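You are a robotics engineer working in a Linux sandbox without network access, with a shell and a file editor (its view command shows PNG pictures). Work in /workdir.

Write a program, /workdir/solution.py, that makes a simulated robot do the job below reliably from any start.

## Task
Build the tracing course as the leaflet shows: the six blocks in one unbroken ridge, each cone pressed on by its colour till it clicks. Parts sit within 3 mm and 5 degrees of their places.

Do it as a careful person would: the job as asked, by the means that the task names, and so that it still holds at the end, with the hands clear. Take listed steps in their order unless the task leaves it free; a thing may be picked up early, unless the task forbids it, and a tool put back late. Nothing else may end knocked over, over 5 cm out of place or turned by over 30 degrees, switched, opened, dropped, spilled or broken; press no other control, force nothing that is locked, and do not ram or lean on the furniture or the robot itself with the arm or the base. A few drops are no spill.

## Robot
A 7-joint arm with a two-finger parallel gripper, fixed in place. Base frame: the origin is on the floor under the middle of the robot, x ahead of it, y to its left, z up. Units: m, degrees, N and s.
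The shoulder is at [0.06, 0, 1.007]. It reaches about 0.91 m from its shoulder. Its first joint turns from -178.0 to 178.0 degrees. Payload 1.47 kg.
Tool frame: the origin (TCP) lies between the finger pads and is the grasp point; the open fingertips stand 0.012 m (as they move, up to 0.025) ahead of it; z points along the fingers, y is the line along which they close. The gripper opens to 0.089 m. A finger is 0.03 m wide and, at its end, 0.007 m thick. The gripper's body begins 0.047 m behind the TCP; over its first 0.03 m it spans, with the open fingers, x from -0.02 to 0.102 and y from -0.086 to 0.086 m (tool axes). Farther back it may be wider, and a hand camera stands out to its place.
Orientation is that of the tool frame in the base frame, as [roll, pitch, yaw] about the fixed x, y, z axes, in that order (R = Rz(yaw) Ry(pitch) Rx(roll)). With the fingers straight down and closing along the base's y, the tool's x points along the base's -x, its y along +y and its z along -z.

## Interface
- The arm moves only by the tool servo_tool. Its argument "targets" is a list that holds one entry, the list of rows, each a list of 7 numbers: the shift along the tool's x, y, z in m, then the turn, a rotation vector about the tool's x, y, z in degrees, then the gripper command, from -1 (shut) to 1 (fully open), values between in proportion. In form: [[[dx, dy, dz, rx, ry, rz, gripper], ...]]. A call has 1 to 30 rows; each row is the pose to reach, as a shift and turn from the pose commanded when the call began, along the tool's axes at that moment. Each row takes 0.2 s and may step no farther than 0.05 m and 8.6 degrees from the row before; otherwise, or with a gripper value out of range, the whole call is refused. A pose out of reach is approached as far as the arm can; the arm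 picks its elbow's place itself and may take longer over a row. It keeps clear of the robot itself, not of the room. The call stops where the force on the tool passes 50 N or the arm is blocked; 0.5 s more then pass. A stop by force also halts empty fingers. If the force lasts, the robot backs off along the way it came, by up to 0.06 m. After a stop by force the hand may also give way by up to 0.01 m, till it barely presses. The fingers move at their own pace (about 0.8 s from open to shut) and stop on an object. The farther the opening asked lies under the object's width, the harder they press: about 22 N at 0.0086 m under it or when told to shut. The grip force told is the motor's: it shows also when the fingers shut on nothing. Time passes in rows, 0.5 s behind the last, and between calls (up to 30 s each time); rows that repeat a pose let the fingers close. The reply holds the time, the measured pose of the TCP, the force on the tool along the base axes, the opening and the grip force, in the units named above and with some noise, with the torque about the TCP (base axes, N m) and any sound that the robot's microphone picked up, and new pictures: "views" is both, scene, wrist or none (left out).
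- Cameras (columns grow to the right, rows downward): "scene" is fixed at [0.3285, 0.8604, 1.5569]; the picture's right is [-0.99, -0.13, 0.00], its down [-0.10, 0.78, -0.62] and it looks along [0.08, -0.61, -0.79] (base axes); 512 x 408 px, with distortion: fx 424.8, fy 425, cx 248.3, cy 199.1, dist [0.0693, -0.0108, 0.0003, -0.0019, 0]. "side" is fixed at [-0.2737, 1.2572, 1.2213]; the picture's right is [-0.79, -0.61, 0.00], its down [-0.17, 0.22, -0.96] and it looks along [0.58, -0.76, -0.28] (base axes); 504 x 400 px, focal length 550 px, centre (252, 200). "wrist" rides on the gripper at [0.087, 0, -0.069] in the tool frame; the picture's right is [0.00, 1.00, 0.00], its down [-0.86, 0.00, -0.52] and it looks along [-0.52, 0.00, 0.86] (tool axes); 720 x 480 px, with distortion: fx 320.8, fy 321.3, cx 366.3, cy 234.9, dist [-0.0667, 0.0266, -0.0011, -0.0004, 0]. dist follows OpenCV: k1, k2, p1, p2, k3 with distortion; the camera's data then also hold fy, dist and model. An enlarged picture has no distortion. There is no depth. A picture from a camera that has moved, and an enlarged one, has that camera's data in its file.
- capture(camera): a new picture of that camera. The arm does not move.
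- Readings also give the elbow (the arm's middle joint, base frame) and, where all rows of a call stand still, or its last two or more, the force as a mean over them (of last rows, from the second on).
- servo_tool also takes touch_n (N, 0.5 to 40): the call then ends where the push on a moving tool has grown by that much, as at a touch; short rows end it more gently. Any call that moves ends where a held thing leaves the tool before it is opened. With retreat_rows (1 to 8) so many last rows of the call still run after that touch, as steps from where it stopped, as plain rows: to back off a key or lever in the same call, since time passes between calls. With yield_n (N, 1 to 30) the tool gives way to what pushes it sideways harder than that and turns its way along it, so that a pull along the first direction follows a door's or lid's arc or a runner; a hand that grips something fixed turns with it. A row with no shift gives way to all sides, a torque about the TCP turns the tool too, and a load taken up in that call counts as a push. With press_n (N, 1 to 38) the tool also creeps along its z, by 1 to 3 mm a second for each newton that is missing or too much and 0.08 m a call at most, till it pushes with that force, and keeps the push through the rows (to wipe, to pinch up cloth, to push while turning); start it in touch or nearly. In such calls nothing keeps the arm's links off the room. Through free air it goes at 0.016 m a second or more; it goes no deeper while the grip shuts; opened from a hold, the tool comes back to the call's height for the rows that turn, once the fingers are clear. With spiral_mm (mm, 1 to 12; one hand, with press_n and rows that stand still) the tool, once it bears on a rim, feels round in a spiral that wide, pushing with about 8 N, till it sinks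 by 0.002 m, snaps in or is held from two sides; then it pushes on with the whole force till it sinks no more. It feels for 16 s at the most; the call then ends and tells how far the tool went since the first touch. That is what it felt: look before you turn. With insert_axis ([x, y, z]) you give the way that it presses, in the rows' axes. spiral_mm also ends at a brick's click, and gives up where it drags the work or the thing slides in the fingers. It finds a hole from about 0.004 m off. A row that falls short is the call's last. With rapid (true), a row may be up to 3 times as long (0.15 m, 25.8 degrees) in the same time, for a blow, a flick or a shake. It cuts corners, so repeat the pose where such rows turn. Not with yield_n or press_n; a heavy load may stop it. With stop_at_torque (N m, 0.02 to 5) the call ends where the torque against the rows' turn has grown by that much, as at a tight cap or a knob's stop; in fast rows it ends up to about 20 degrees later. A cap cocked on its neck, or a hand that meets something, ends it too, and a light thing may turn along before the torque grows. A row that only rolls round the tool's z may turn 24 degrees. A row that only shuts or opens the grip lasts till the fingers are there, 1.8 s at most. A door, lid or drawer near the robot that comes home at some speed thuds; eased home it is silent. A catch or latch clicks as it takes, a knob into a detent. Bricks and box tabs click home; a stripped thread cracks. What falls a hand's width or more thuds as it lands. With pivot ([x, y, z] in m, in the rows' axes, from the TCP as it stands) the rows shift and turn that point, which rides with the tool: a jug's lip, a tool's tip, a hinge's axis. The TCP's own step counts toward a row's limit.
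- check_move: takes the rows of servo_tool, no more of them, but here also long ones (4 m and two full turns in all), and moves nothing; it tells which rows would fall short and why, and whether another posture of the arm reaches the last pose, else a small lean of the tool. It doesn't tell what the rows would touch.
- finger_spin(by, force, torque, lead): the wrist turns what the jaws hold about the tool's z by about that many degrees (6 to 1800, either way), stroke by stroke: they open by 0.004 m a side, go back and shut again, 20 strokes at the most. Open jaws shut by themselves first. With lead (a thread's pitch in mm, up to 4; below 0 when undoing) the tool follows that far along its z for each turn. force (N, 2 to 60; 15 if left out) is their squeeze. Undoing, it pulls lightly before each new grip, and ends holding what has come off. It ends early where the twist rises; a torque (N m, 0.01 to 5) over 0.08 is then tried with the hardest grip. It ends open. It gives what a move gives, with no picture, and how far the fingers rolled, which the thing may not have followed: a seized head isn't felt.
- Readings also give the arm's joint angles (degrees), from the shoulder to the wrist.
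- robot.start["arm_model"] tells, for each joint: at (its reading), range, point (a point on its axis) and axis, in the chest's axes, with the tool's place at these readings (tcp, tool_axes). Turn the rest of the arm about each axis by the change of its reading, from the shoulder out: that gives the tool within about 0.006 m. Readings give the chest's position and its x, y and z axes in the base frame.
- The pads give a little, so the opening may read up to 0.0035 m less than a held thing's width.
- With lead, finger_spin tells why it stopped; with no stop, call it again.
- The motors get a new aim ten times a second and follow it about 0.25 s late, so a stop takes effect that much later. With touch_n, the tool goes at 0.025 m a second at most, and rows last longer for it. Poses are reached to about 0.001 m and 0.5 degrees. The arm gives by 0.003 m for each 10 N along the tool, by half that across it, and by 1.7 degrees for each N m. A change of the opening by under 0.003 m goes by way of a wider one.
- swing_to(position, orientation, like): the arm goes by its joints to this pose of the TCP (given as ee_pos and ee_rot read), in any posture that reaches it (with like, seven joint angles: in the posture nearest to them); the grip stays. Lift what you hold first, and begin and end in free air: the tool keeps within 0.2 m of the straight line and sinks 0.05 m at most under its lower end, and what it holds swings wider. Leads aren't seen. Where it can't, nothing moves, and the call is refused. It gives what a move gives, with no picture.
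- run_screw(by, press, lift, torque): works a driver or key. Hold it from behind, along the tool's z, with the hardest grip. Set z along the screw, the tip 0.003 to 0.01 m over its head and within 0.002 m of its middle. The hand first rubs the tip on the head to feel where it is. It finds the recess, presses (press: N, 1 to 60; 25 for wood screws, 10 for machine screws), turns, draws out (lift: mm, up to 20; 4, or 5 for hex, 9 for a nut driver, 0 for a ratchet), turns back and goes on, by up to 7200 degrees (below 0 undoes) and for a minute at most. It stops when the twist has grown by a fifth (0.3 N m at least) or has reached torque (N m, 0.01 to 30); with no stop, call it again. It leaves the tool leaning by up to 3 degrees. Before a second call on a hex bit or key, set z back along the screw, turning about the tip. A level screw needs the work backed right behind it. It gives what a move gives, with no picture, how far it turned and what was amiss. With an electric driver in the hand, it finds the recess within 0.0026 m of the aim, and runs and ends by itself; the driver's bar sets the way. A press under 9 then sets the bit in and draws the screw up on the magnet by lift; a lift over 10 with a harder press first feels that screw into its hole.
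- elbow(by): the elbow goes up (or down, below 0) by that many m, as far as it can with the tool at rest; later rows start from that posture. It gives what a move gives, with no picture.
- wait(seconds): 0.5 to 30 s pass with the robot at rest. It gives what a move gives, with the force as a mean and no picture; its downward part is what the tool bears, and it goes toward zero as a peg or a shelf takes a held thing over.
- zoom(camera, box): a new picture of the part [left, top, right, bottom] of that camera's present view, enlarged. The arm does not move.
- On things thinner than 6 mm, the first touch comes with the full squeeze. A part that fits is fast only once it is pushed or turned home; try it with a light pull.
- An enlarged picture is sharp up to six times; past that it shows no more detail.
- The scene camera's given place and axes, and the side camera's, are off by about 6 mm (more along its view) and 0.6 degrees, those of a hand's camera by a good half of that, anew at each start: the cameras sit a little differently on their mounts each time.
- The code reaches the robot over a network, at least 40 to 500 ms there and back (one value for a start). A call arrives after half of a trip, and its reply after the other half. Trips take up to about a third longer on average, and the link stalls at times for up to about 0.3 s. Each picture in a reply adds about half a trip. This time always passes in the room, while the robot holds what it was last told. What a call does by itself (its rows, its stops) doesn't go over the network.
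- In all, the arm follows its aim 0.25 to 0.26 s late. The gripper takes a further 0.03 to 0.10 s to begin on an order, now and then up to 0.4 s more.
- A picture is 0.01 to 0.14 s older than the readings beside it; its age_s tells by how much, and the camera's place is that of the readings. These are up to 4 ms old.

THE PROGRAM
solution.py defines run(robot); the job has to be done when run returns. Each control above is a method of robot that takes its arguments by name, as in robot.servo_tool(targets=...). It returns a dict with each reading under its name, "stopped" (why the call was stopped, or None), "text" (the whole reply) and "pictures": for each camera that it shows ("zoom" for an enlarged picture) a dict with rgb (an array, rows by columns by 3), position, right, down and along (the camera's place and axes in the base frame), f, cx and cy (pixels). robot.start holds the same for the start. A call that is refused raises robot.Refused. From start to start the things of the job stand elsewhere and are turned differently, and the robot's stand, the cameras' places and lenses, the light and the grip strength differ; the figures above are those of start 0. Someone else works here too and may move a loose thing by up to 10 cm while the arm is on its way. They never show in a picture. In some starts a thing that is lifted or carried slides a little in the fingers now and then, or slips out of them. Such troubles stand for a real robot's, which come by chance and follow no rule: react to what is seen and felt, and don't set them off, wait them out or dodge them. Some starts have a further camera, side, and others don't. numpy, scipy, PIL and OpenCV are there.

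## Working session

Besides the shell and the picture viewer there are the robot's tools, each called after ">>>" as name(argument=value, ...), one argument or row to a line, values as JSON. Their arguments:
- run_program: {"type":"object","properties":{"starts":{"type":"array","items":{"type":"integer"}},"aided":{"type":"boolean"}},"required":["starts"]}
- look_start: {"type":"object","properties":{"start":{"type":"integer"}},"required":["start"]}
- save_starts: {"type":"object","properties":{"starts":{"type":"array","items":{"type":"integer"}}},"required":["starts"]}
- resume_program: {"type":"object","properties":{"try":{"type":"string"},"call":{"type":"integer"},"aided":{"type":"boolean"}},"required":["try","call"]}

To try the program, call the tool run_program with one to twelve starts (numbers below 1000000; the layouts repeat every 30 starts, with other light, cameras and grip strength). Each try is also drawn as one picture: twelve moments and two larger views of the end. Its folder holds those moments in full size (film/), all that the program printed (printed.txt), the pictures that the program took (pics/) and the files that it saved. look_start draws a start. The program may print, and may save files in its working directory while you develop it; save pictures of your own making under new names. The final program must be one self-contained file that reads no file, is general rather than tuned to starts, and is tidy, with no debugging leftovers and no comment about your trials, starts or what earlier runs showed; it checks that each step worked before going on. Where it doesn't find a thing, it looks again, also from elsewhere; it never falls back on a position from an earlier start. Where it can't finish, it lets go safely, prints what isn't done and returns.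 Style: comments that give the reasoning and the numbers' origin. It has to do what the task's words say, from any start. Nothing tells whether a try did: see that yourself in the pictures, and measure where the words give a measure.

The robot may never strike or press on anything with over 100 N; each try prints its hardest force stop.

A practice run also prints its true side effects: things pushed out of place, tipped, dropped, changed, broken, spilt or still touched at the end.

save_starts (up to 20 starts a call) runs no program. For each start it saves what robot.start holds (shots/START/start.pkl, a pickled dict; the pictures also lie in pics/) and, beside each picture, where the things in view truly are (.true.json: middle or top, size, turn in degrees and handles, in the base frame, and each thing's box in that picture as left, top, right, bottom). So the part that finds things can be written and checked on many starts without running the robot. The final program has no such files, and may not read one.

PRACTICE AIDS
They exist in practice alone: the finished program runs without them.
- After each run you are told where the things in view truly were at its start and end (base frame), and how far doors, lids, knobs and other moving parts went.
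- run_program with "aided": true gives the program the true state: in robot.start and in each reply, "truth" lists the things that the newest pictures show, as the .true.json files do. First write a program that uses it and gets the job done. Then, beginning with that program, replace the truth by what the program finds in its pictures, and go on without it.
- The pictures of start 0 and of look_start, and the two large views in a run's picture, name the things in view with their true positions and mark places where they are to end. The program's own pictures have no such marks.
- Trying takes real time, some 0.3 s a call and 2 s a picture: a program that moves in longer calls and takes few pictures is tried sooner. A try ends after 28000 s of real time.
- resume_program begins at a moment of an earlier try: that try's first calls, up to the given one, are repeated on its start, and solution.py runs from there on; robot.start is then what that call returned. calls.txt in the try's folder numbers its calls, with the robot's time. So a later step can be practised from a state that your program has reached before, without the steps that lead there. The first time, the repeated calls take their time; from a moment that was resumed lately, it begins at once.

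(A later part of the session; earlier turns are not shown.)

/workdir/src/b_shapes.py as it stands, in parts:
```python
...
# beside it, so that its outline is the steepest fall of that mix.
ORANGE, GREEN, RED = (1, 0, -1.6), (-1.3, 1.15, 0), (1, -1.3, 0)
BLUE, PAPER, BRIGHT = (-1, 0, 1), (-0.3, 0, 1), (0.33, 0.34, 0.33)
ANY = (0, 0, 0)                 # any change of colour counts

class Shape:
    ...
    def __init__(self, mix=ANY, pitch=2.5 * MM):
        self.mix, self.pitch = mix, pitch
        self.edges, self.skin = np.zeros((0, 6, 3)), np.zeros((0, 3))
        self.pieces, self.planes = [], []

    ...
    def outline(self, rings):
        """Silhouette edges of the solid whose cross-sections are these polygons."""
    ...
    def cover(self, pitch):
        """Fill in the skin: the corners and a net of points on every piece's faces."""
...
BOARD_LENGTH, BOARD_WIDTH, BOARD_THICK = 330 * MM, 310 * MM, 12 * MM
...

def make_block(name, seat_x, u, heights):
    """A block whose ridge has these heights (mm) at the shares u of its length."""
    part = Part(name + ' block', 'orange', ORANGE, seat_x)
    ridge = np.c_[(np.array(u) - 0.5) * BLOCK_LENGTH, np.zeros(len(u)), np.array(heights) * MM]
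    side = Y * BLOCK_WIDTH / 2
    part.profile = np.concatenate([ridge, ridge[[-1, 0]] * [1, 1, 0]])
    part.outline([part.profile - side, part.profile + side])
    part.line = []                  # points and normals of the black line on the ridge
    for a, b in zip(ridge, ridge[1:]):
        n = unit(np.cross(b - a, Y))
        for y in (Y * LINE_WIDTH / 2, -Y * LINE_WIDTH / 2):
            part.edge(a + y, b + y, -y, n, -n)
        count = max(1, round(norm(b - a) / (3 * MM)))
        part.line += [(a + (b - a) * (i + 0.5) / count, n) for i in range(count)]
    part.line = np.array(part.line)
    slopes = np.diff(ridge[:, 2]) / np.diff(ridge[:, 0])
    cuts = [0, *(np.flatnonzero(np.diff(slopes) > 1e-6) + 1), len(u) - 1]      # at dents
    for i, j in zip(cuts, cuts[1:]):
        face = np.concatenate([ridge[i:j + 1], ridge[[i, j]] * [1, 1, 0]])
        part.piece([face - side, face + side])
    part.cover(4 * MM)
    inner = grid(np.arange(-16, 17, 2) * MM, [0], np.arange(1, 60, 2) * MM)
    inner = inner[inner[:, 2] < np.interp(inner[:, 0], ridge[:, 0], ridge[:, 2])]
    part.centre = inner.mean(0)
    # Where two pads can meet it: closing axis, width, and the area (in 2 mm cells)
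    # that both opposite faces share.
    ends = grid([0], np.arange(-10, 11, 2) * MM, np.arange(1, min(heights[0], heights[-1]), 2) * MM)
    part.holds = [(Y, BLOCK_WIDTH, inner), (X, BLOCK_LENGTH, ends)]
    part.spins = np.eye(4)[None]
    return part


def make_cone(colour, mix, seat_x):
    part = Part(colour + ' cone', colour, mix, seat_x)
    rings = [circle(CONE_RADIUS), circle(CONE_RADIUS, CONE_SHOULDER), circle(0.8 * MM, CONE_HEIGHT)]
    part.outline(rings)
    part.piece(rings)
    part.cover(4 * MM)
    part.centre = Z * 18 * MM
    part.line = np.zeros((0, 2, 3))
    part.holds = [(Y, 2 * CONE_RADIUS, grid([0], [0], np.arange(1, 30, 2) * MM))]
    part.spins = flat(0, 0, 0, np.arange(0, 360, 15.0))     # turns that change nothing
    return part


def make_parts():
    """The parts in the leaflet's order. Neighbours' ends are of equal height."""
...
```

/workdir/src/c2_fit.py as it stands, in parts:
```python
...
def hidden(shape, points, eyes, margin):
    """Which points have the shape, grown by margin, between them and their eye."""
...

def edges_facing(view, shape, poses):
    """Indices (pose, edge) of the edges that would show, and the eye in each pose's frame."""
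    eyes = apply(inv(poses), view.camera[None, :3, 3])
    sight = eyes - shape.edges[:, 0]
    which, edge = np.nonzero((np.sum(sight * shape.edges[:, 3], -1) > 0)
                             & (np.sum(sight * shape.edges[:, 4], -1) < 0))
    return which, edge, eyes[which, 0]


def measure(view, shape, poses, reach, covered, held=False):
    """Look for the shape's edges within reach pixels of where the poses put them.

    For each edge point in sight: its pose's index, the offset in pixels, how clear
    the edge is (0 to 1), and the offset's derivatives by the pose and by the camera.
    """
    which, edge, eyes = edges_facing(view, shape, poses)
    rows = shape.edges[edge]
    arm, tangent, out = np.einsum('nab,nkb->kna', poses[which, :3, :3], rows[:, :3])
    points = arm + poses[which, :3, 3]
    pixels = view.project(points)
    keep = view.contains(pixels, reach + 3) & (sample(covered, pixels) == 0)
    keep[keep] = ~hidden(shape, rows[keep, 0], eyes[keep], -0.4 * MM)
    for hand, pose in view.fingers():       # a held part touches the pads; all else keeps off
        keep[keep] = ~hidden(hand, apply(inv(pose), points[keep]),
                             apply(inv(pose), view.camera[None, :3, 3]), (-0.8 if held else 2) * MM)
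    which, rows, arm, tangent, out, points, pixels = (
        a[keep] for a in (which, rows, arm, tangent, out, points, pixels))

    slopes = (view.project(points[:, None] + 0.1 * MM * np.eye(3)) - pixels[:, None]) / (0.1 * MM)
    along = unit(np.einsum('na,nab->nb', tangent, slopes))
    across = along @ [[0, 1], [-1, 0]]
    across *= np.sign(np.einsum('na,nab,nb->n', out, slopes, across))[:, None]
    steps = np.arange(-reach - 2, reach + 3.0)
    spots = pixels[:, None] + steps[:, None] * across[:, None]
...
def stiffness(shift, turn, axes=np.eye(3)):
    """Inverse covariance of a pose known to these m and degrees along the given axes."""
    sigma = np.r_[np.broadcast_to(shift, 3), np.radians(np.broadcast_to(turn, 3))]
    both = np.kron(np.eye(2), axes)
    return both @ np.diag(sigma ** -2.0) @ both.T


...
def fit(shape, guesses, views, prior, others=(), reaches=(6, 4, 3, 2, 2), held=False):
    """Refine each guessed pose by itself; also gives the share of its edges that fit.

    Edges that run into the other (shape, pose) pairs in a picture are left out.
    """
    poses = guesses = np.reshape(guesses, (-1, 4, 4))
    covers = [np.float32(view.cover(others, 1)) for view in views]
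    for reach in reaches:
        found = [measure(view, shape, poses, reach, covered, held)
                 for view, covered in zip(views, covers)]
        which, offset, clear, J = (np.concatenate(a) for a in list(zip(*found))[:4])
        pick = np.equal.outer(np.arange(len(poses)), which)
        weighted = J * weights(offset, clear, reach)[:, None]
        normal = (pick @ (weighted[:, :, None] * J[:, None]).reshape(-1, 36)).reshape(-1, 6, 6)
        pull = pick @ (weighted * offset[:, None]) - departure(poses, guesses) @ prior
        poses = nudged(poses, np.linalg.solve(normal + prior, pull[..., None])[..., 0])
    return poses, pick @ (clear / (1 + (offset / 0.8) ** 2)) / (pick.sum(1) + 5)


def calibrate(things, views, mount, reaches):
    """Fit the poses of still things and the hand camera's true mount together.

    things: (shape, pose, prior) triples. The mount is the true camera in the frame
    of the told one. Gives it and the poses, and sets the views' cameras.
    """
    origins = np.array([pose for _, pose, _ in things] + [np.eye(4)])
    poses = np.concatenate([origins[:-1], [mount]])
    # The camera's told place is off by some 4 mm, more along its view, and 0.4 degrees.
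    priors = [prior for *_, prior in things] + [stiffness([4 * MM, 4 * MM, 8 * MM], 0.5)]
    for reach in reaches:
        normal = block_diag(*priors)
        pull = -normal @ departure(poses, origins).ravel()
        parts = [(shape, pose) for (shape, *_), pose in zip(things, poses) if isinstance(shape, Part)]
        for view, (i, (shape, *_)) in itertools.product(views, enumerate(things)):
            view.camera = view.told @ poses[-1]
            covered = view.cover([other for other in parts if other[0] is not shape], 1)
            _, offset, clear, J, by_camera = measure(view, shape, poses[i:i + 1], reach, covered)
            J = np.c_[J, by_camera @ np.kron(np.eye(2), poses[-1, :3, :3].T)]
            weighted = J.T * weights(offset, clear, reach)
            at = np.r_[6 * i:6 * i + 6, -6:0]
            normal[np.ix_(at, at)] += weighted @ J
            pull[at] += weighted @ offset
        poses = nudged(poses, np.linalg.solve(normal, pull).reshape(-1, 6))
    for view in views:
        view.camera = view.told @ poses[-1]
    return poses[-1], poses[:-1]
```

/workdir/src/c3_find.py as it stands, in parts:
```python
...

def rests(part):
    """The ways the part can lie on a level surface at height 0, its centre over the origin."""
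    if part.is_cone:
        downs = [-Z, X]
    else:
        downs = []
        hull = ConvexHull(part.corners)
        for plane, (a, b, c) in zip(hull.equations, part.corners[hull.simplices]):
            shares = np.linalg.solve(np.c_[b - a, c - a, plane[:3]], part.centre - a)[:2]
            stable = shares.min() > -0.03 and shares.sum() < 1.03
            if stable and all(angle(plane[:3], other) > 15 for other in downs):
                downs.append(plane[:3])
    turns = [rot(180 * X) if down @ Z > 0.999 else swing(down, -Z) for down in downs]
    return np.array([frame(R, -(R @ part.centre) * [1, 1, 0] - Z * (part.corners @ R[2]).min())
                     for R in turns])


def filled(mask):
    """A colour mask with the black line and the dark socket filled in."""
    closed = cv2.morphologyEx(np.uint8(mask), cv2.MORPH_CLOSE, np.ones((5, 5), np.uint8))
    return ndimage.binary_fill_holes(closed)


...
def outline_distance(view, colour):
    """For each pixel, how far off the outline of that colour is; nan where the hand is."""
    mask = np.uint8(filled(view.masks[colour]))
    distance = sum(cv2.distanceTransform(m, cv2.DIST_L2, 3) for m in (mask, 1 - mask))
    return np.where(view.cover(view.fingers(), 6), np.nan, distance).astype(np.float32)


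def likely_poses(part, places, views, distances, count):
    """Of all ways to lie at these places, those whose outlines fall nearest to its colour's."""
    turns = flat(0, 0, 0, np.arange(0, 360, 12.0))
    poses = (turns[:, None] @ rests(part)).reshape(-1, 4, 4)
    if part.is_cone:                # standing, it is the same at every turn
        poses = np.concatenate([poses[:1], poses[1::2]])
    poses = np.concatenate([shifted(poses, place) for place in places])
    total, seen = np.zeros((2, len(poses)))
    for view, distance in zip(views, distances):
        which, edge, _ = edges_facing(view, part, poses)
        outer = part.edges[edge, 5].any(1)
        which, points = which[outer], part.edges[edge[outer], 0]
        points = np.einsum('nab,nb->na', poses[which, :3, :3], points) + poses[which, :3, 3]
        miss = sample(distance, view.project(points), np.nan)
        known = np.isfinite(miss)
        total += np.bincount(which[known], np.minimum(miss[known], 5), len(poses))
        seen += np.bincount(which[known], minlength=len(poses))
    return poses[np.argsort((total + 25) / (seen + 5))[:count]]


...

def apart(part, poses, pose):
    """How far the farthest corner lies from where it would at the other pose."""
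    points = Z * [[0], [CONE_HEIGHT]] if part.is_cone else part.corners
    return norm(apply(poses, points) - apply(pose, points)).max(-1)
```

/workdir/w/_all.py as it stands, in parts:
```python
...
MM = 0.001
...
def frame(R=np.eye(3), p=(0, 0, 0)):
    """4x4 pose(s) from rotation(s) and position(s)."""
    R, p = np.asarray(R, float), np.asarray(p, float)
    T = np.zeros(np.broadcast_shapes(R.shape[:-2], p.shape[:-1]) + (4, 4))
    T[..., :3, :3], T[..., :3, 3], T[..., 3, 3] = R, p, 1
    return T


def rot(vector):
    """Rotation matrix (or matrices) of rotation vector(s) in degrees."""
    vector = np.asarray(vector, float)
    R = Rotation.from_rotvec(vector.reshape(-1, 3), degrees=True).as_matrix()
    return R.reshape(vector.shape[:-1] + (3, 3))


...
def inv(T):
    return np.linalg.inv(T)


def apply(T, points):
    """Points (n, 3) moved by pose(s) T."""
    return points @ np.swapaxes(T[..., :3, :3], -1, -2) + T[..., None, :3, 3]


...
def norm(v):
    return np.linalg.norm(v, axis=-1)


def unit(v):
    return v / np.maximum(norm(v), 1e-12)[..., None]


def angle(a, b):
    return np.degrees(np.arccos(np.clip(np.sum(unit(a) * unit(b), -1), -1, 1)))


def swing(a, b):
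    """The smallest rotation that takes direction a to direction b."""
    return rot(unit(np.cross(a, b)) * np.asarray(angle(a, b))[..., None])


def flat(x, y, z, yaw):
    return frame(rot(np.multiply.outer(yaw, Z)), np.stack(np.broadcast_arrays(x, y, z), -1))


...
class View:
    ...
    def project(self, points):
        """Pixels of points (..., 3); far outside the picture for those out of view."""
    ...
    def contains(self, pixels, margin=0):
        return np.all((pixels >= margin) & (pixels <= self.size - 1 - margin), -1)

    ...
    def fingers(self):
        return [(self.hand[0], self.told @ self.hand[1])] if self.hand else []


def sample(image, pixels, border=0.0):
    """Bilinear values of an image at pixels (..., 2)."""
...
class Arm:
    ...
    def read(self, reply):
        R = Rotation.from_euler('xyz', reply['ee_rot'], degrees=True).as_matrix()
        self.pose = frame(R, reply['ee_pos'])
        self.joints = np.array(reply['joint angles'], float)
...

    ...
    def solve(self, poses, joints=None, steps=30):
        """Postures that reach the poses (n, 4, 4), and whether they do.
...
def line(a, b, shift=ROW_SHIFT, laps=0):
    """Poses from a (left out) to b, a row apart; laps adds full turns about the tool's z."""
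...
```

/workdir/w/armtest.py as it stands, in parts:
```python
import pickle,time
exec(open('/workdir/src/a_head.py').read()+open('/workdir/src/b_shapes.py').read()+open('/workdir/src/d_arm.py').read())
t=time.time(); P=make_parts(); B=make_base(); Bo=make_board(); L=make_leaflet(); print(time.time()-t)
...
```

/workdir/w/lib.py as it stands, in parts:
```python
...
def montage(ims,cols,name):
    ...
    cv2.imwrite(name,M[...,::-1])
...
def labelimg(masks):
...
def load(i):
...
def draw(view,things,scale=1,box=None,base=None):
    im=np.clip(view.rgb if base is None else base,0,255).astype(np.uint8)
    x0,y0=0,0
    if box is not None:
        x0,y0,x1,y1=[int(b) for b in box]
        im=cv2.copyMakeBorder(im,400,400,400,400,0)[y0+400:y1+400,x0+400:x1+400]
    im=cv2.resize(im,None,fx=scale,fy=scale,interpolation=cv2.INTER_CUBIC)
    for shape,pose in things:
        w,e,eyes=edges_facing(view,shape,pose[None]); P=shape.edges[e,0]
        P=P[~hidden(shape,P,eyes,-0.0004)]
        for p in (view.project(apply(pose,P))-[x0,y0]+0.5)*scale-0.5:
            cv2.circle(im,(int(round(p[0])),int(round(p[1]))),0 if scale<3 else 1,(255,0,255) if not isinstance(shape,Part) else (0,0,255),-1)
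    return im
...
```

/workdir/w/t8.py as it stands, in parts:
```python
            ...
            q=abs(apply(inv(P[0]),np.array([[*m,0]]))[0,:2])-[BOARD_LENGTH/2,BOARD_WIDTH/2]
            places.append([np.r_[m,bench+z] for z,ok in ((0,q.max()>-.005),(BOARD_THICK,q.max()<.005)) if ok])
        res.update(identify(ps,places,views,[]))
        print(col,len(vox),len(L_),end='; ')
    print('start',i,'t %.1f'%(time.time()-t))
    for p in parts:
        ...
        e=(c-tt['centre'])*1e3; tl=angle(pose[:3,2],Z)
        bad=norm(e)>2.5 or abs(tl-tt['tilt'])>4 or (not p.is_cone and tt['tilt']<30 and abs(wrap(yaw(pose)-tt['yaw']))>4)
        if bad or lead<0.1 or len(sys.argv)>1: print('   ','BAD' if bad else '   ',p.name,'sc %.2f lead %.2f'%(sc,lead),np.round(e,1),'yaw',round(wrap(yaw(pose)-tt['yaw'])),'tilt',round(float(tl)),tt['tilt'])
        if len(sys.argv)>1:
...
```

View /workdir/w/m.png

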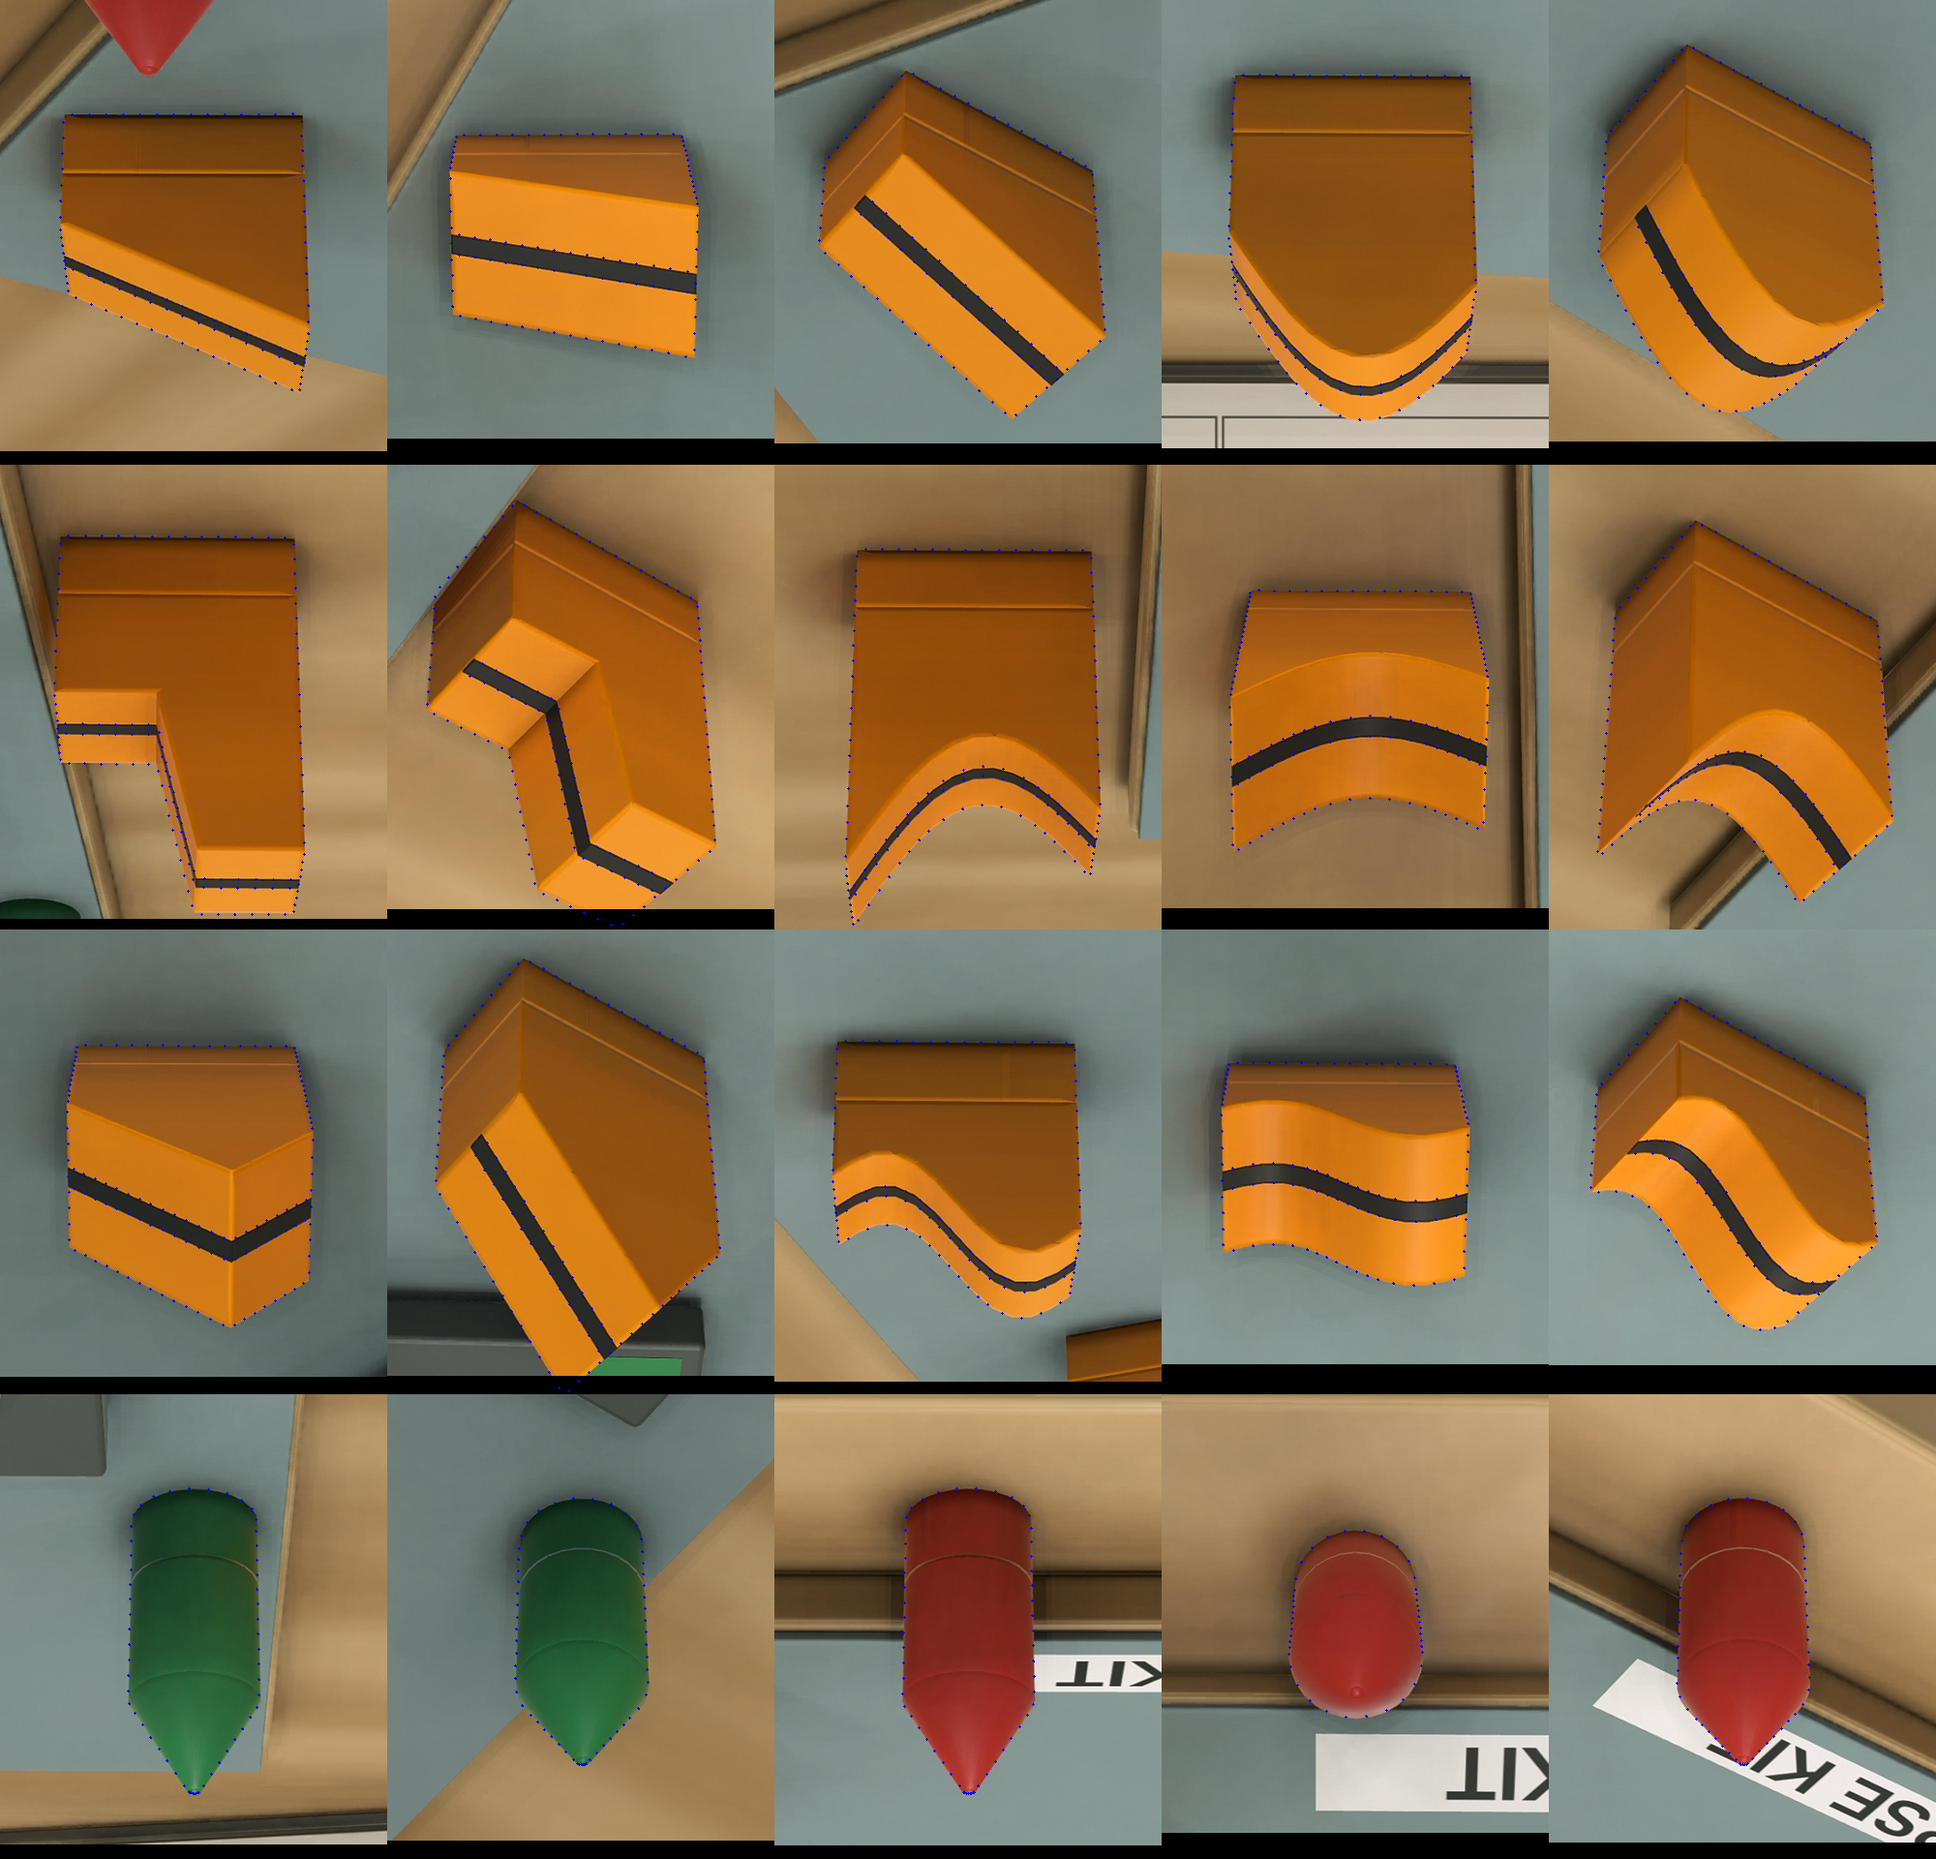

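```bash
cd /workdir/w && python3 t8.py 2>&1 | sed 's/orange.*start/start/' | awk '/BAD/||/start/||/lead (-|0.0[0-4])/' | paste -sd' ' | sed 's/start/\nstart/g; s/  */ /g'
```

```text
start 0 t 11.1 
start 1 t 10.6 BAD ramp block sc 0.68 lead 0.07 [334.7 74. -10.8] yaw -21 tilt 2 0 BAD step block sc 0.31 lead 0.01 [ 7.1 -16.8 2.7] yaw 179 tilt 91 90 BAD wave block sc 0.68 lead -0.07 [-332.7 -73.5 13.4] yaw 22 tilt 2 0 
start 2 t 7.5 BAD wave block sc 0.63 lead -0.01 [ 0.4 -1.4 0.2] yaw -28 tilt 91 0 
start 3 t 7.8 wave block sc 0.71 lead 0.03 [0.4 0.4 0.5] yaw 0 tilt 1 0 
start 4 t 8.7 BAD hollow block sc 0.56 lead 0.00 [ 3.7 -0.8 -8.8] yaw 0 tilt 157 23 wave block sc 0.78 lead 0.04 [ 0.6 -0.5 -1.2] yaw 0 tilt 1 0 
start 5 t 7.9 BAD green cone sc 0.72 lead 0.23 [-0.9 2. 0.2] yaw 92 tilt 94 90 
start 6 t 9.0 hollow block sc 0.71 lead -0.02 [ 0.7 -1.4 0.7] yaw 1 tilt 1 0 wave block sc 0.71 lead 0.03 [ 1. -0.1 -0. ] yaw 1 tilt 2 0 
start 7 t 11.9 hollow block sc 0.79 lead 0.04 [0.3 1.4 0.4] yaw 0 tilt 0 0 BAD peak block sc 0.55 lead -0.04 [ 4.4 -1.3 1.7] yaw -179 tilt 8 23 wave block sc 0.77 lead 0.04 [0.2 1.3 0.1] yaw 1 tilt 0 0 
start 8 t 8.6 
start 9 t 8.5 peak block sc 0.66 lead 0.04 [-0.3 0.6 -0.6] yaw 73 tilt 91 90 wave block sc 0.73 lead 0.03 [-0.6 0.5 -0.6] yaw 0 tilt 2 0 
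start 10 t 7.8 hollow block sc 0.73 lead 0.04 [-0.4 0.3 1.2] yaw 0 tilt 0 0 wave block sc 0.72 lead 0.03 [-0.6 -0.4 0.8] yaw 0 tilt 1 0 
start 11 t 10.8 ramp block sc 0.65 lead 0.04 [ 1.3 -0. 1.4] yaw 0 tilt 1 0 arch block sc 0.72 lead 0.04 [ 1.4 -0.1 1. ] yaw -1 tilt 1 0 BAD hollow block sc 0.76 lead 0.09 [1. 0.4 3. ] yaw 0 tilt 89 90 BAD peak block sc 0.70 lead 0.11 [ 1.8 -0.1 1.8] yaw 1 tilt 1 0 BAD wave block sc 0.73 lead 0.05 [ 1.7 1.4 -3.5] yaw -2 tilt 174 0 
start 12 t 11.3 
start 13 t 9.0 wave block sc 0.71 lead 0.03 [ 1.4 -0. 0.3] yaw 0 tilt 0 0 
start 14 t 11.4 
start 15 t 10.4 BAD ramp block sc 0.69 lead 0.09 [75.4 88.4 1.8] yaw -109 tilt 3 0 BAD hollow block sc 0.74 lead 0.15 [1. 1.5 2.1] yaw 1 tilt 89 90 BAD wave block sc 0.65 lead -0.05 [-75.5 -85.9 1.5] yaw 111 tilt 3 0 
start 16 t 10.8 
start 17 t 9.9 BAD arch block sc 0.72 lead 0.10 [-0.6 0.8 -2.4] yaw 0 tilt 1 0 wave block sc 0.70 lead 0.04 [-0. 0.6 -1.9] yaw 0 tilt 1 0 BAD red cone sc 0.73 lead 0.45 [-0.1 0.9 -2.4] yaw 92 tilt 2 0 
start 18 t 8.4 
start 19 t 8.5 wave block sc 0.73 lead 0.03 [-1. 1.1 -0.2] yaw 0 tilt 1 0 
start 20 t 8.8 wave block sc 0.76 lead 0.04 [-0.7 -0.1 -0. ] yaw 0 tilt 0 0 
start 21 t 11.7 BAD wave block sc 0.68 lead -0.03 [-0.3 -1. -3.6] yaw 2 tilt 178 0 
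start 22 t 12.4 BAD wave block sc 0.55 lead 0.01 [-2.3 4.9 -7.2] yaw 0 tilt 149 21 
start 23 t 13.2 wave block sc 0.68 lead 0.02 [0.5 1. 1.3] yaw 0 tilt 2 0 
start 24 t 11.4 BAD hollow block sc 0.63 lead 0.14 [-1.1 2.1 1.2] yaw -1 tilt 76 71 BAD wave block sc 0.58 lead -0.10 [-4.9 2.6 -6.8] yaw 179 tilt 158 0 
start 25 t 17.6 
start 26 t 9.1 BAD ramp block sc 0.70 lead 0.11 [309.2 89.9 2. ] yaw 160 tilt 1 0 peak block sc 0.76 lead 0.04 [1.9 1. 0.4] yaw 0 tilt 0 0 BAD wave block sc 0.63 lead -0.10 [-306.1 -90.3 0.8] yaw -161 tilt 4 0 BAD green cone sc 0.75 lead 0.28 [ 2.4 -0.8 1.3] yaw -13 tilt 93 90 BAD red cone sc 0.69 lead 0.26 [2.4 0.9 1.2] yaw 6 tilt 91 90 
start 27 t 10.3 BAD ramp block sc 0.69 lead 0.21 [ 1.1 -0.7 1. ] yaw -1 tilt 95 90 
start 28 t 9.9 
start 29 t 9.0 step block sc 0.69 lead 0.00 [-2.3 0.1 0.4] yaw -1 tilt 1 0 BAD wave block sc 0.65 lead -0.03 [-0.5 2.1 -0.7] yaw 84 tilt 90 0
```

```bash
cd /workdir && python3 - <<'EOF'
s=open('src/c3_find.py').read()
a=s.index('def likely_poses'); b=s.index('def apart')
s=s[:a]+'''def likely_poses(part, places, views, distances):
    """For each way to lie at each place, the turns that best meet the colour's outlines."""
    turns = flat(0, 0, 0, np.arange(0, 360, 15.0))
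    poses = (np.array(places)[:, None, None] @ turns @ part.rests[:, None]).reshape(-1, 4, 4)
    total, seen = np.zeros((2, len(poses)))
    for view, distance in zip(views, distances):
        which, edge, _ = edges_facing(view, part.edges[::2], poses)
        points = part.edges[::2][edge, 0]
        points = np.einsum('nab,nb->na', poses[which, :3, :3], points) + poses[which, :3, 3]
        miss = sample(distance, view.project(points), np.nan)
        known = np.isfinite(miss)
        total += np.bincount(which[known], np.minimum(miss[known], 5), len(poses))
        seen += np.bincount(which[known], minlength=len(poses))
    miss = ((total + 15) / (seen + 3)).reshape(-1, len(turns))
    dips = np.flatnonzero((miss <= np.roll(miss, 1, 1)) & (miss <= np.roll(miss, -1, 1)))
    return poses[dips[np.argsort(miss.ravel()[dips])[:16]]]


def judge(part, poses, views, others, held=False):
    """How well each pose explains the pictures: 1 for a true outline, 0 for one 1 mm off.

    A black line where one is due adds up to 1 more, and its lack takes that much off.
    """
    total, seen = np.zeros((2, len(poses)))
    for view in views:
        covered = np.float32(view.cover(others, 1))
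        which, offset, clear, J, _ = measure(view, part, poses, 4, covered, held)
        miss = offset / np.maximum(1, norm(J[:, :3]) * MM)      # in mm, or pixels if coarser
        total += np.bincount(which, clear * (1 - np.minimum(miss ** 2, 4)) - (1 - clear), len(poses))
        seen += np.bincount(which, minlength=len(poses))

        eyes = apply(inv(poses), view.camera[None, :3, 3])
        which, at = np.nonzero(np.sum(unit(eyes - part.line[:, 0]) * part.line[:, 1], -1) > 0.25)
        points = apply(poses[which], part.line[at, :1] + np.outer([0, -4, 4], Y * MM))
        pixels = view.project(points)
        keep = (view.contains(pixels[:, 0], 4) & ~hidden(part, part.line[at, 0], eyes[which, 0], -0.4 * MM)
                & (sample(covered, pixels[:, 0]) == 0) & ~behind_hand(view, points[:, 0], held))
        red = sample(view.rgb, pixels[keep])[..., 0] + 1
        # Blurred in a far picture, the line is still a third darker than the ridge.
        dark = np.clip(3 * (1 - red[:, 0] / red[:, 1:].min(1)), 0, 1)
        total += np.bincount(which[keep], 4 * (2 * dark - 1), len(poses))
    return total / (seen + 10)


LOOSE = stiffness(4 * MM, 8)        # lets a fit find a part that leans on something


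def read_lump(part, places, views, distances, others):
    """The part's best poses at these places, and their scores, the best first."""
    poses = likely_poses(part, places, views, distances)
    for reaches in (6, 4, 3), (3, 2, 2):
        poses = fit(part, poses, views, LOOSE, others, reaches)
    scores = judge(part, poses, views, others)
    scores[norm(apply(poses, part.centre[None])[:, 0, :2] - places[0][:2, 3]) > 16 * MM] = -9
    return poses[np.argsort(-scores)], -np.sort(-scores)


def identify(parts, lumps, views, others):
    """Give each of the like-coloured parts the lump and pose that it fits best.

    lumps: for each, the frames of the surfaces it may lie on. Returns for each part
    found its pose, its score, and its lead over the best other reading of that lump.
    """
    if not lumps:
        return {}
    distances = [outline_distance(view, parts[0].colour) for view in views]
    readings = [[read_lump(part, places, views, distances, others) for places in lumps]
                for part in parts]
    table = np.array([[scores[0] for _, scores in row] for row in readings])
    found = {}
    for i, j in zip(*linear_sum_assignment(table, maximize=True)):
        poses, scores = readings[i][j]
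        rivals = [*np.delete(table[:, j], i), *scores[apart(parts[i], poses, poses[0]) > 8 * MM], -1]
        found[parts[i]] = poses[0], scores[0], scores[0] - max(rivals)
    return found


'''+s[b:]
a=s.index('def rests'); b=s.index('def filled')
rests=s[a:b]; s=s[:a]+s[b:]
open('src/c3_find.py','w').write(s)

s=open('src/c2_fit.py').read()
s=s.replace('''def edges_facing(view, shape, poses):''','''def behind_hand(view, points, held):
    """Which points the hand hides. A held part touches the pads; all else keeps 2 mm off."""
    hit = np.zeros(len(points), bool)
    for hand, pose in view.fingers():
        hit |= hidden(hand, apply(inv(pose), points), apply(inv(pose), view.camera[None, :3, 3]),
                      (-0.8 if held else 2) * MM)
    return hit


def edges_facing(view, edges, poses):''')
s=s.replace('''    sight = eyes - shape.edges[:, 0]
    which, edge = np.nonzero((np.sum(sight * shape.edges[:, 3], -1) > 0)
                             & (np.sum(sight * shape.edges[:, 4], -1) < 0))
''','''    facing, away = (eyes[:, 0] @ edges[:, k].T - np.sum(edges[:, 0] * edges[:, k], 1) for k in (3, 4))
    which, edge = np.nonzero((facing > 0) & (away < 0))
''')
s=s.replace('''def measure(view, shape, poses, reach, covered, held=False):''','''def measure(view, shape, poses, reach, covered, held=False, lines=False):''')
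s=s.replace('''    which, edge, eyes = edges_facing(view, shape, poses)
    rows = shape.edges[edge]
''','''    edges = np.concatenate([shape.edges, shape.stripes]) if lines else shape.edges
    which, edge, eyes = edges_facing(view, edges, poses)
    rows = edges[edge]
''')
a=s.index("    for hand, pose in view.fingers():       # a held"); b=s.index("    which, rows, arm, tangent, out, points, pixels = (")
s=s[:a]+"    keep[keep] = ~behind_hand(view, points[keep], held)\n"+s[b:]
s=s.replace("measure(view, shape, poses, reach, covered, held)\n                 for","measure(view, shape, poses, reach, covered, held, True)\n                 for")
s=s.replace("measure(view, shape, poses[i:i + 1], reach, covered)","measure(view, shape, poses[i:i + 1], reach, covered,\n                                                     lines=True)")
s=s.replace("    return poses, pick @ (clear / (1 + (offset / 0.8) ** 2)) / (pick.sum(1) + 5)","    return poses")
s=s.replace("Refine each guessed pose by itself; also gives the share of its edges that fit.","Refine each guessed pose by itself.")
open('src/c2_fit.py','w').write(s)

s=open('src/b_shapes.py').read()
s=s.replace("        self.edges, self.skin = np.zeros((0, 6, 3)), np.zeros((0, 3))\n","        self.edges = self.stripes = np.zeros((0, 6, 3))\n")
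s=s.replace("""    part.outline([part.profile - side, part.profile + side])
    part.line = []""","""    part.line = []""")
s=s.replace("""    part.line = np.array(part.line)
""","""    part.line, part.stripes, part.edges = np.array(part.line), part.edges, part.edges[:0]
    part.outline([part.profile - side, part.profile + side])
""")
s=s.replace("part.edge(a + y, b + y, -y, n, -n)","part.edge(a + y, b + y, -y, n, -n, RIDGE)")
s=s.replace("ANY = (0, 0, 0)                 # any change of colour counts","RIDGE = (1, 0, 0)               # the orange beside the black line\nANY = (0, 0, 0)                 # any change of colour counts")
s=s.replace("    part.spins = np.eye(4)[None]\n","    part.spins = np.eye(4)[None]\n    part.rests = rests(part, stable_sides(part))\n")
s=s.replace("     # turns that change nothing\n","     # turns that change nothing\n    part.rests = rests(part, [-Z, X])\n")
s=s.replace("def make_block(",'''def stable_sides(part):
    """The normals of those sides of its hull that the part's centre lies over."""
    sides = []
    hull = ConvexHull(part.corners)
    for plane, (a, b, c) in zip(hull.equations, part.corners[hull.simplices]):
        shares = np.linalg.solve(np.c_[b - a, c - a, plane[:3]], part.centre - a)[:2]
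        stable = shares.min() > -0.03 and shares.sum() < 1.03
        if stable and all(angle(plane[:3], other) > 15 for other in sides):
            sides.append(plane[:3])
    return sides


def rests(part, sides):
    """Poses that lay the part on each of these sides, its centre over the origin."""
    turns = [rot(180 * X) if side @ Z > 0.999 else swing(side, -Z) for side in sides]
    return np.array([frame(R, -(R @ part.centre) * [1, 1, 0] - Z * (part.corners @ R[2]).min())
                     for R in turns])


def make_block(''')
open('src/b_shapes.py','w').write(s)

s=open('w/lib.py').read()
s=s.replace("w,e,eyes=edges_facing(view,shape,pose[None]); P=shape.edges[e,0]","E=np.concatenate([shape.edges,shape.stripes]); w,e,eyes=edges_facing(view,E,pose[None]); P=E[e,0]")
open('w/lib.py','w').write(s)
s=open('w/t8.py').read()
s=s.replace("""            places.append([np.r_[m,bench+z] for z,ok in ((0,q.max()>-.005),(BOARD_THICK,q.max()<.005)) if ok])""",
"""            pl=[frame(p=np.r_[m,bench+z]) for z,ok in ((0,q.max()>-.005),(BOARD_THICK,q.max()<.005)) if ok]
            if -0.005<q.max()<0.03:
                k=q.argmax(); o=P[0,:3,k]*np.sign(apply(inv(P[0]),np.array([[*m,0]]))[0,k])
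                pl.append(frame(rot(22*np.cross(Z,o)),np.r_[m,bench+0.006]-0.005*o))
            places.append(pl)""")
s=s.replace("bad=norm(e)>2.5 or abs(tl-tt['tilt'])>4","bad=norm(e)>3.5 or abs(tl-tt['tilt'])>6").replace("lead<0.1","lead<0.15 or sc<0.5").replace("        print(col,len(vox),len(L_),end='; ')\n","")
open('w/t8.py','w').write(s)
EOF
cd w; python3 -c "
from lib import *
for p in make_parts(): print(p.name,len(p.rests),len(p.edges),len(p.stripes),np.round(angle(p.rests[:,:3,2],Z)))"
cat > run8.sh <<'EOF'
export OMP_NUM_THREADS=1 OPENBLAS_NUM_THREADS=1
python3 t8.py 2>&1 | paste -sd' ' | sed 's/start/\nstart/g; s/  */ /g'
EOF
bash run8.sh
```

```text
ramp block 6 272 30 [155.  90.  90.  90.  90.   0.]
arch block 7 494 36 [ 90.   0.  90. 133.  90. 123.  90.]
step block 7 354 44 [ 90.  90.  90.   0.  90. 129. 180.]
hollow block 6 352 38 [167.  90.  90.  90.  90.   0.]
peak block 6 350 44 [ 90.  90.   0.  90.  90. 129.]
wave block 7 366 32 [ 90.  90.   0. 156.  90.  90. 144.]
green cone 2 880 0 [ 0. 90.]
red cone 2 880 0 [ 0. 90.]

start 0 t 12.5 
start 1 t 14.3 BAD step block sc -0.71 lead -0.07 [ 356.7 -157.4 21.1] yaw -60 tilt 170 90 green cone sc 0.41 lead 1.02 [ 0.1 -0.1 -0.3] yaw -88 tilt 1 0 
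start 2 t 9.2 green cone sc 0.39 lead 1.13 [ 0.7 -1.1 -0.1] yaw 129 tilt 2 0 
start 3 t 9.5 
start 4 t 11.0 green cone sc 0.49 lead 1.19 [ 0.1 0.6 -1.7] yaw 91 tilt 1 0 
start 5 t 12.5 green cone sc 0.36 lead 0.56 [-0.8 2. -0.2] yaw 21 tilt 93 90 
start 6 t 14.2 step block sc 0.41 lead 0.59 [-0.1 -0.6 0.4] yaw 1 tilt 91 90 green cone sc 0.07 lead 0.79 [ 0.5 -0.1 -1.6] yaw -15 tilt 2 0 
start 7 t 15.2 wave block sc 1.49 lead 0.06 [0.2 1.3 0. ] yaw 1 tilt 0 0 
start 8 t 10.0 
start 9 t 11.1 green cone sc 0.15 lead 0.84 [-0.1 0.4 -1.2] yaw 33 tilt 2 0 
start 10 t 10.5 green cone sc 0.23 lead 0.93 [-0.3 -0.2 -0.7] yaw -92 tilt 1 0 
start 11 t 14.1 wave block sc 1.44 lead 0.10 [ 1.4 -0.1 1.8] yaw -1 tilt 2 0 green cone sc 0.32 lead 1.03 [1.1 0.5 0.7] yaw -40 tilt 4 0 
start 12 t 14.2 green cone sc 0.43 lead 1.24 [ 1. 0.4 -0.8] yaw 56 tilt 1 0 
start 13 t 9.9 wave block sc 1.39 lead 0.13 [1.4 0. 0.2] yaw 0 tilt 0 0 green cone sc 0.38 lead 1.17 [ 1.5 0.7 -1.2] yaw 49 tilt 2 0 red cone sc 0.47 lead 1.47 [ 0.4 0. -0.5] yaw -55 tilt 2 0 
start 14 t 11.1 green cone sc 0.41 lead 1.15 [ 0.7 0.7 -1.5] yaw -5 tilt 2 0 
start 15 t 11.9 green cone sc 0.18 lead 0.82 [-0.7 0.9 -0.2] yaw 86 tilt 2 0 
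start 16 t 10.1 hollow block sc 0.25 lead 0.70 [0.7 1.4 0.7] yaw 1 tilt 88 90 
start 17 t 11.0 green cone sc 0.09 lead 0.81 [-0.5 -0.3 -2.7] yaw 143 tilt 3 0 
start 18 t 13.4 green cone sc 0.43 lead 1.05 [ 0.2 2. -0.8] yaw 4 tilt 1 0 
start 19 t 10.1 wave block sc 1.39 lead 0.12 [-1. 1.1 -0.3] yaw -1 tilt 0 0 green cone sc 0.31 lead 1.07 [-1.3 1.3 -0.9] yaw -64 tilt 1 0 
start 20 t 10.1 wave block sc 1.46 lead 0.15 [-0.7 -0.1 -0.1] yaw 0 tilt 0 0 
start 21 t 12.8 
start 22 t 14.5 green cone sc 0.45 lead 1.14 [-0.8 -0.5 0.8] yaw 40 tilt 1 0 
start 23 t 19.6 green cone sc 0.31 lead 0.91 [-0.3 1.5 -0.1] yaw 108 tilt 1 0 
start 24 t 11.4 hollow block sc 0.34 lead 0.53 [-1.1 2.3 1.3] yaw -1 tilt 75 71 red cone sc 0.50 lead 1.50 [ 0.5 -0.1 -0.1] yaw -66 tilt 1 0 
start 25 t 16.9 
start 26 t 14.2 red cone sc 0.37 lead 0.76 [2.3 0.9 1.4] yaw 168 tilt 92 90 
start 27 t 10.3 ramp block sc 0.38 lead 0.70 [ 1.3 -0.2 2. ] yaw 0 tilt 93 90 wave block sc 1.48 lead 0.12 [ 1.2 -0.8 1.3] yaw 1 tilt 0 0 
start 28 t 14.7 
start 29 t 13.3 green cone sc 0.36 lead 1.36 [-2.1 0.3 -1. ] yaw 121 tilt 3 0 red cone sc 0.46 lead 0.79 [ 0.2 -0.5 0.7] yaw -12 tilt 92 90
```

```bash
cd /workdir && sed -i 's/(-1.3, 1.15, 0)/(-1.3, 2, -0.9)/' src/b_shapes.py && cd w && python3 - <<'EOF'
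from lib import *
D,T,views=load(1); mount,P=pickle.load(open('fine.pkl','rb'))[1]
ims=[];i2=[]
for v in views:
    v.camera=v.told@mount
    u=v.project(np.array(T['step block']['centre'])); box=(u[0]-40,u[1]-40,u[0]+40,u[1]+40)
    ims.append(draw(v,[],4,box)); i2.append(draw(v,[],4,box,labelimg(v.masks)))
    print(u, v.rgb[int(u[1]),int(u[0])] if v.contains(u) else None)
montage(ims+i2,5,'m.png')
EOF
```

```text
[540.9736 147.2047] [245.0382 179.0323  87.295 ]
[260.4837  49.8905] [235.0367 172.2581  91.3552]
[228.0208 196.5817] [234.0365 169.3548  84.2498]
[221.1768 305.3502] [227.0354 162.5806  79.1745]
[438.0208 345.6252] [255.0398 182.9032  83.2347]
```

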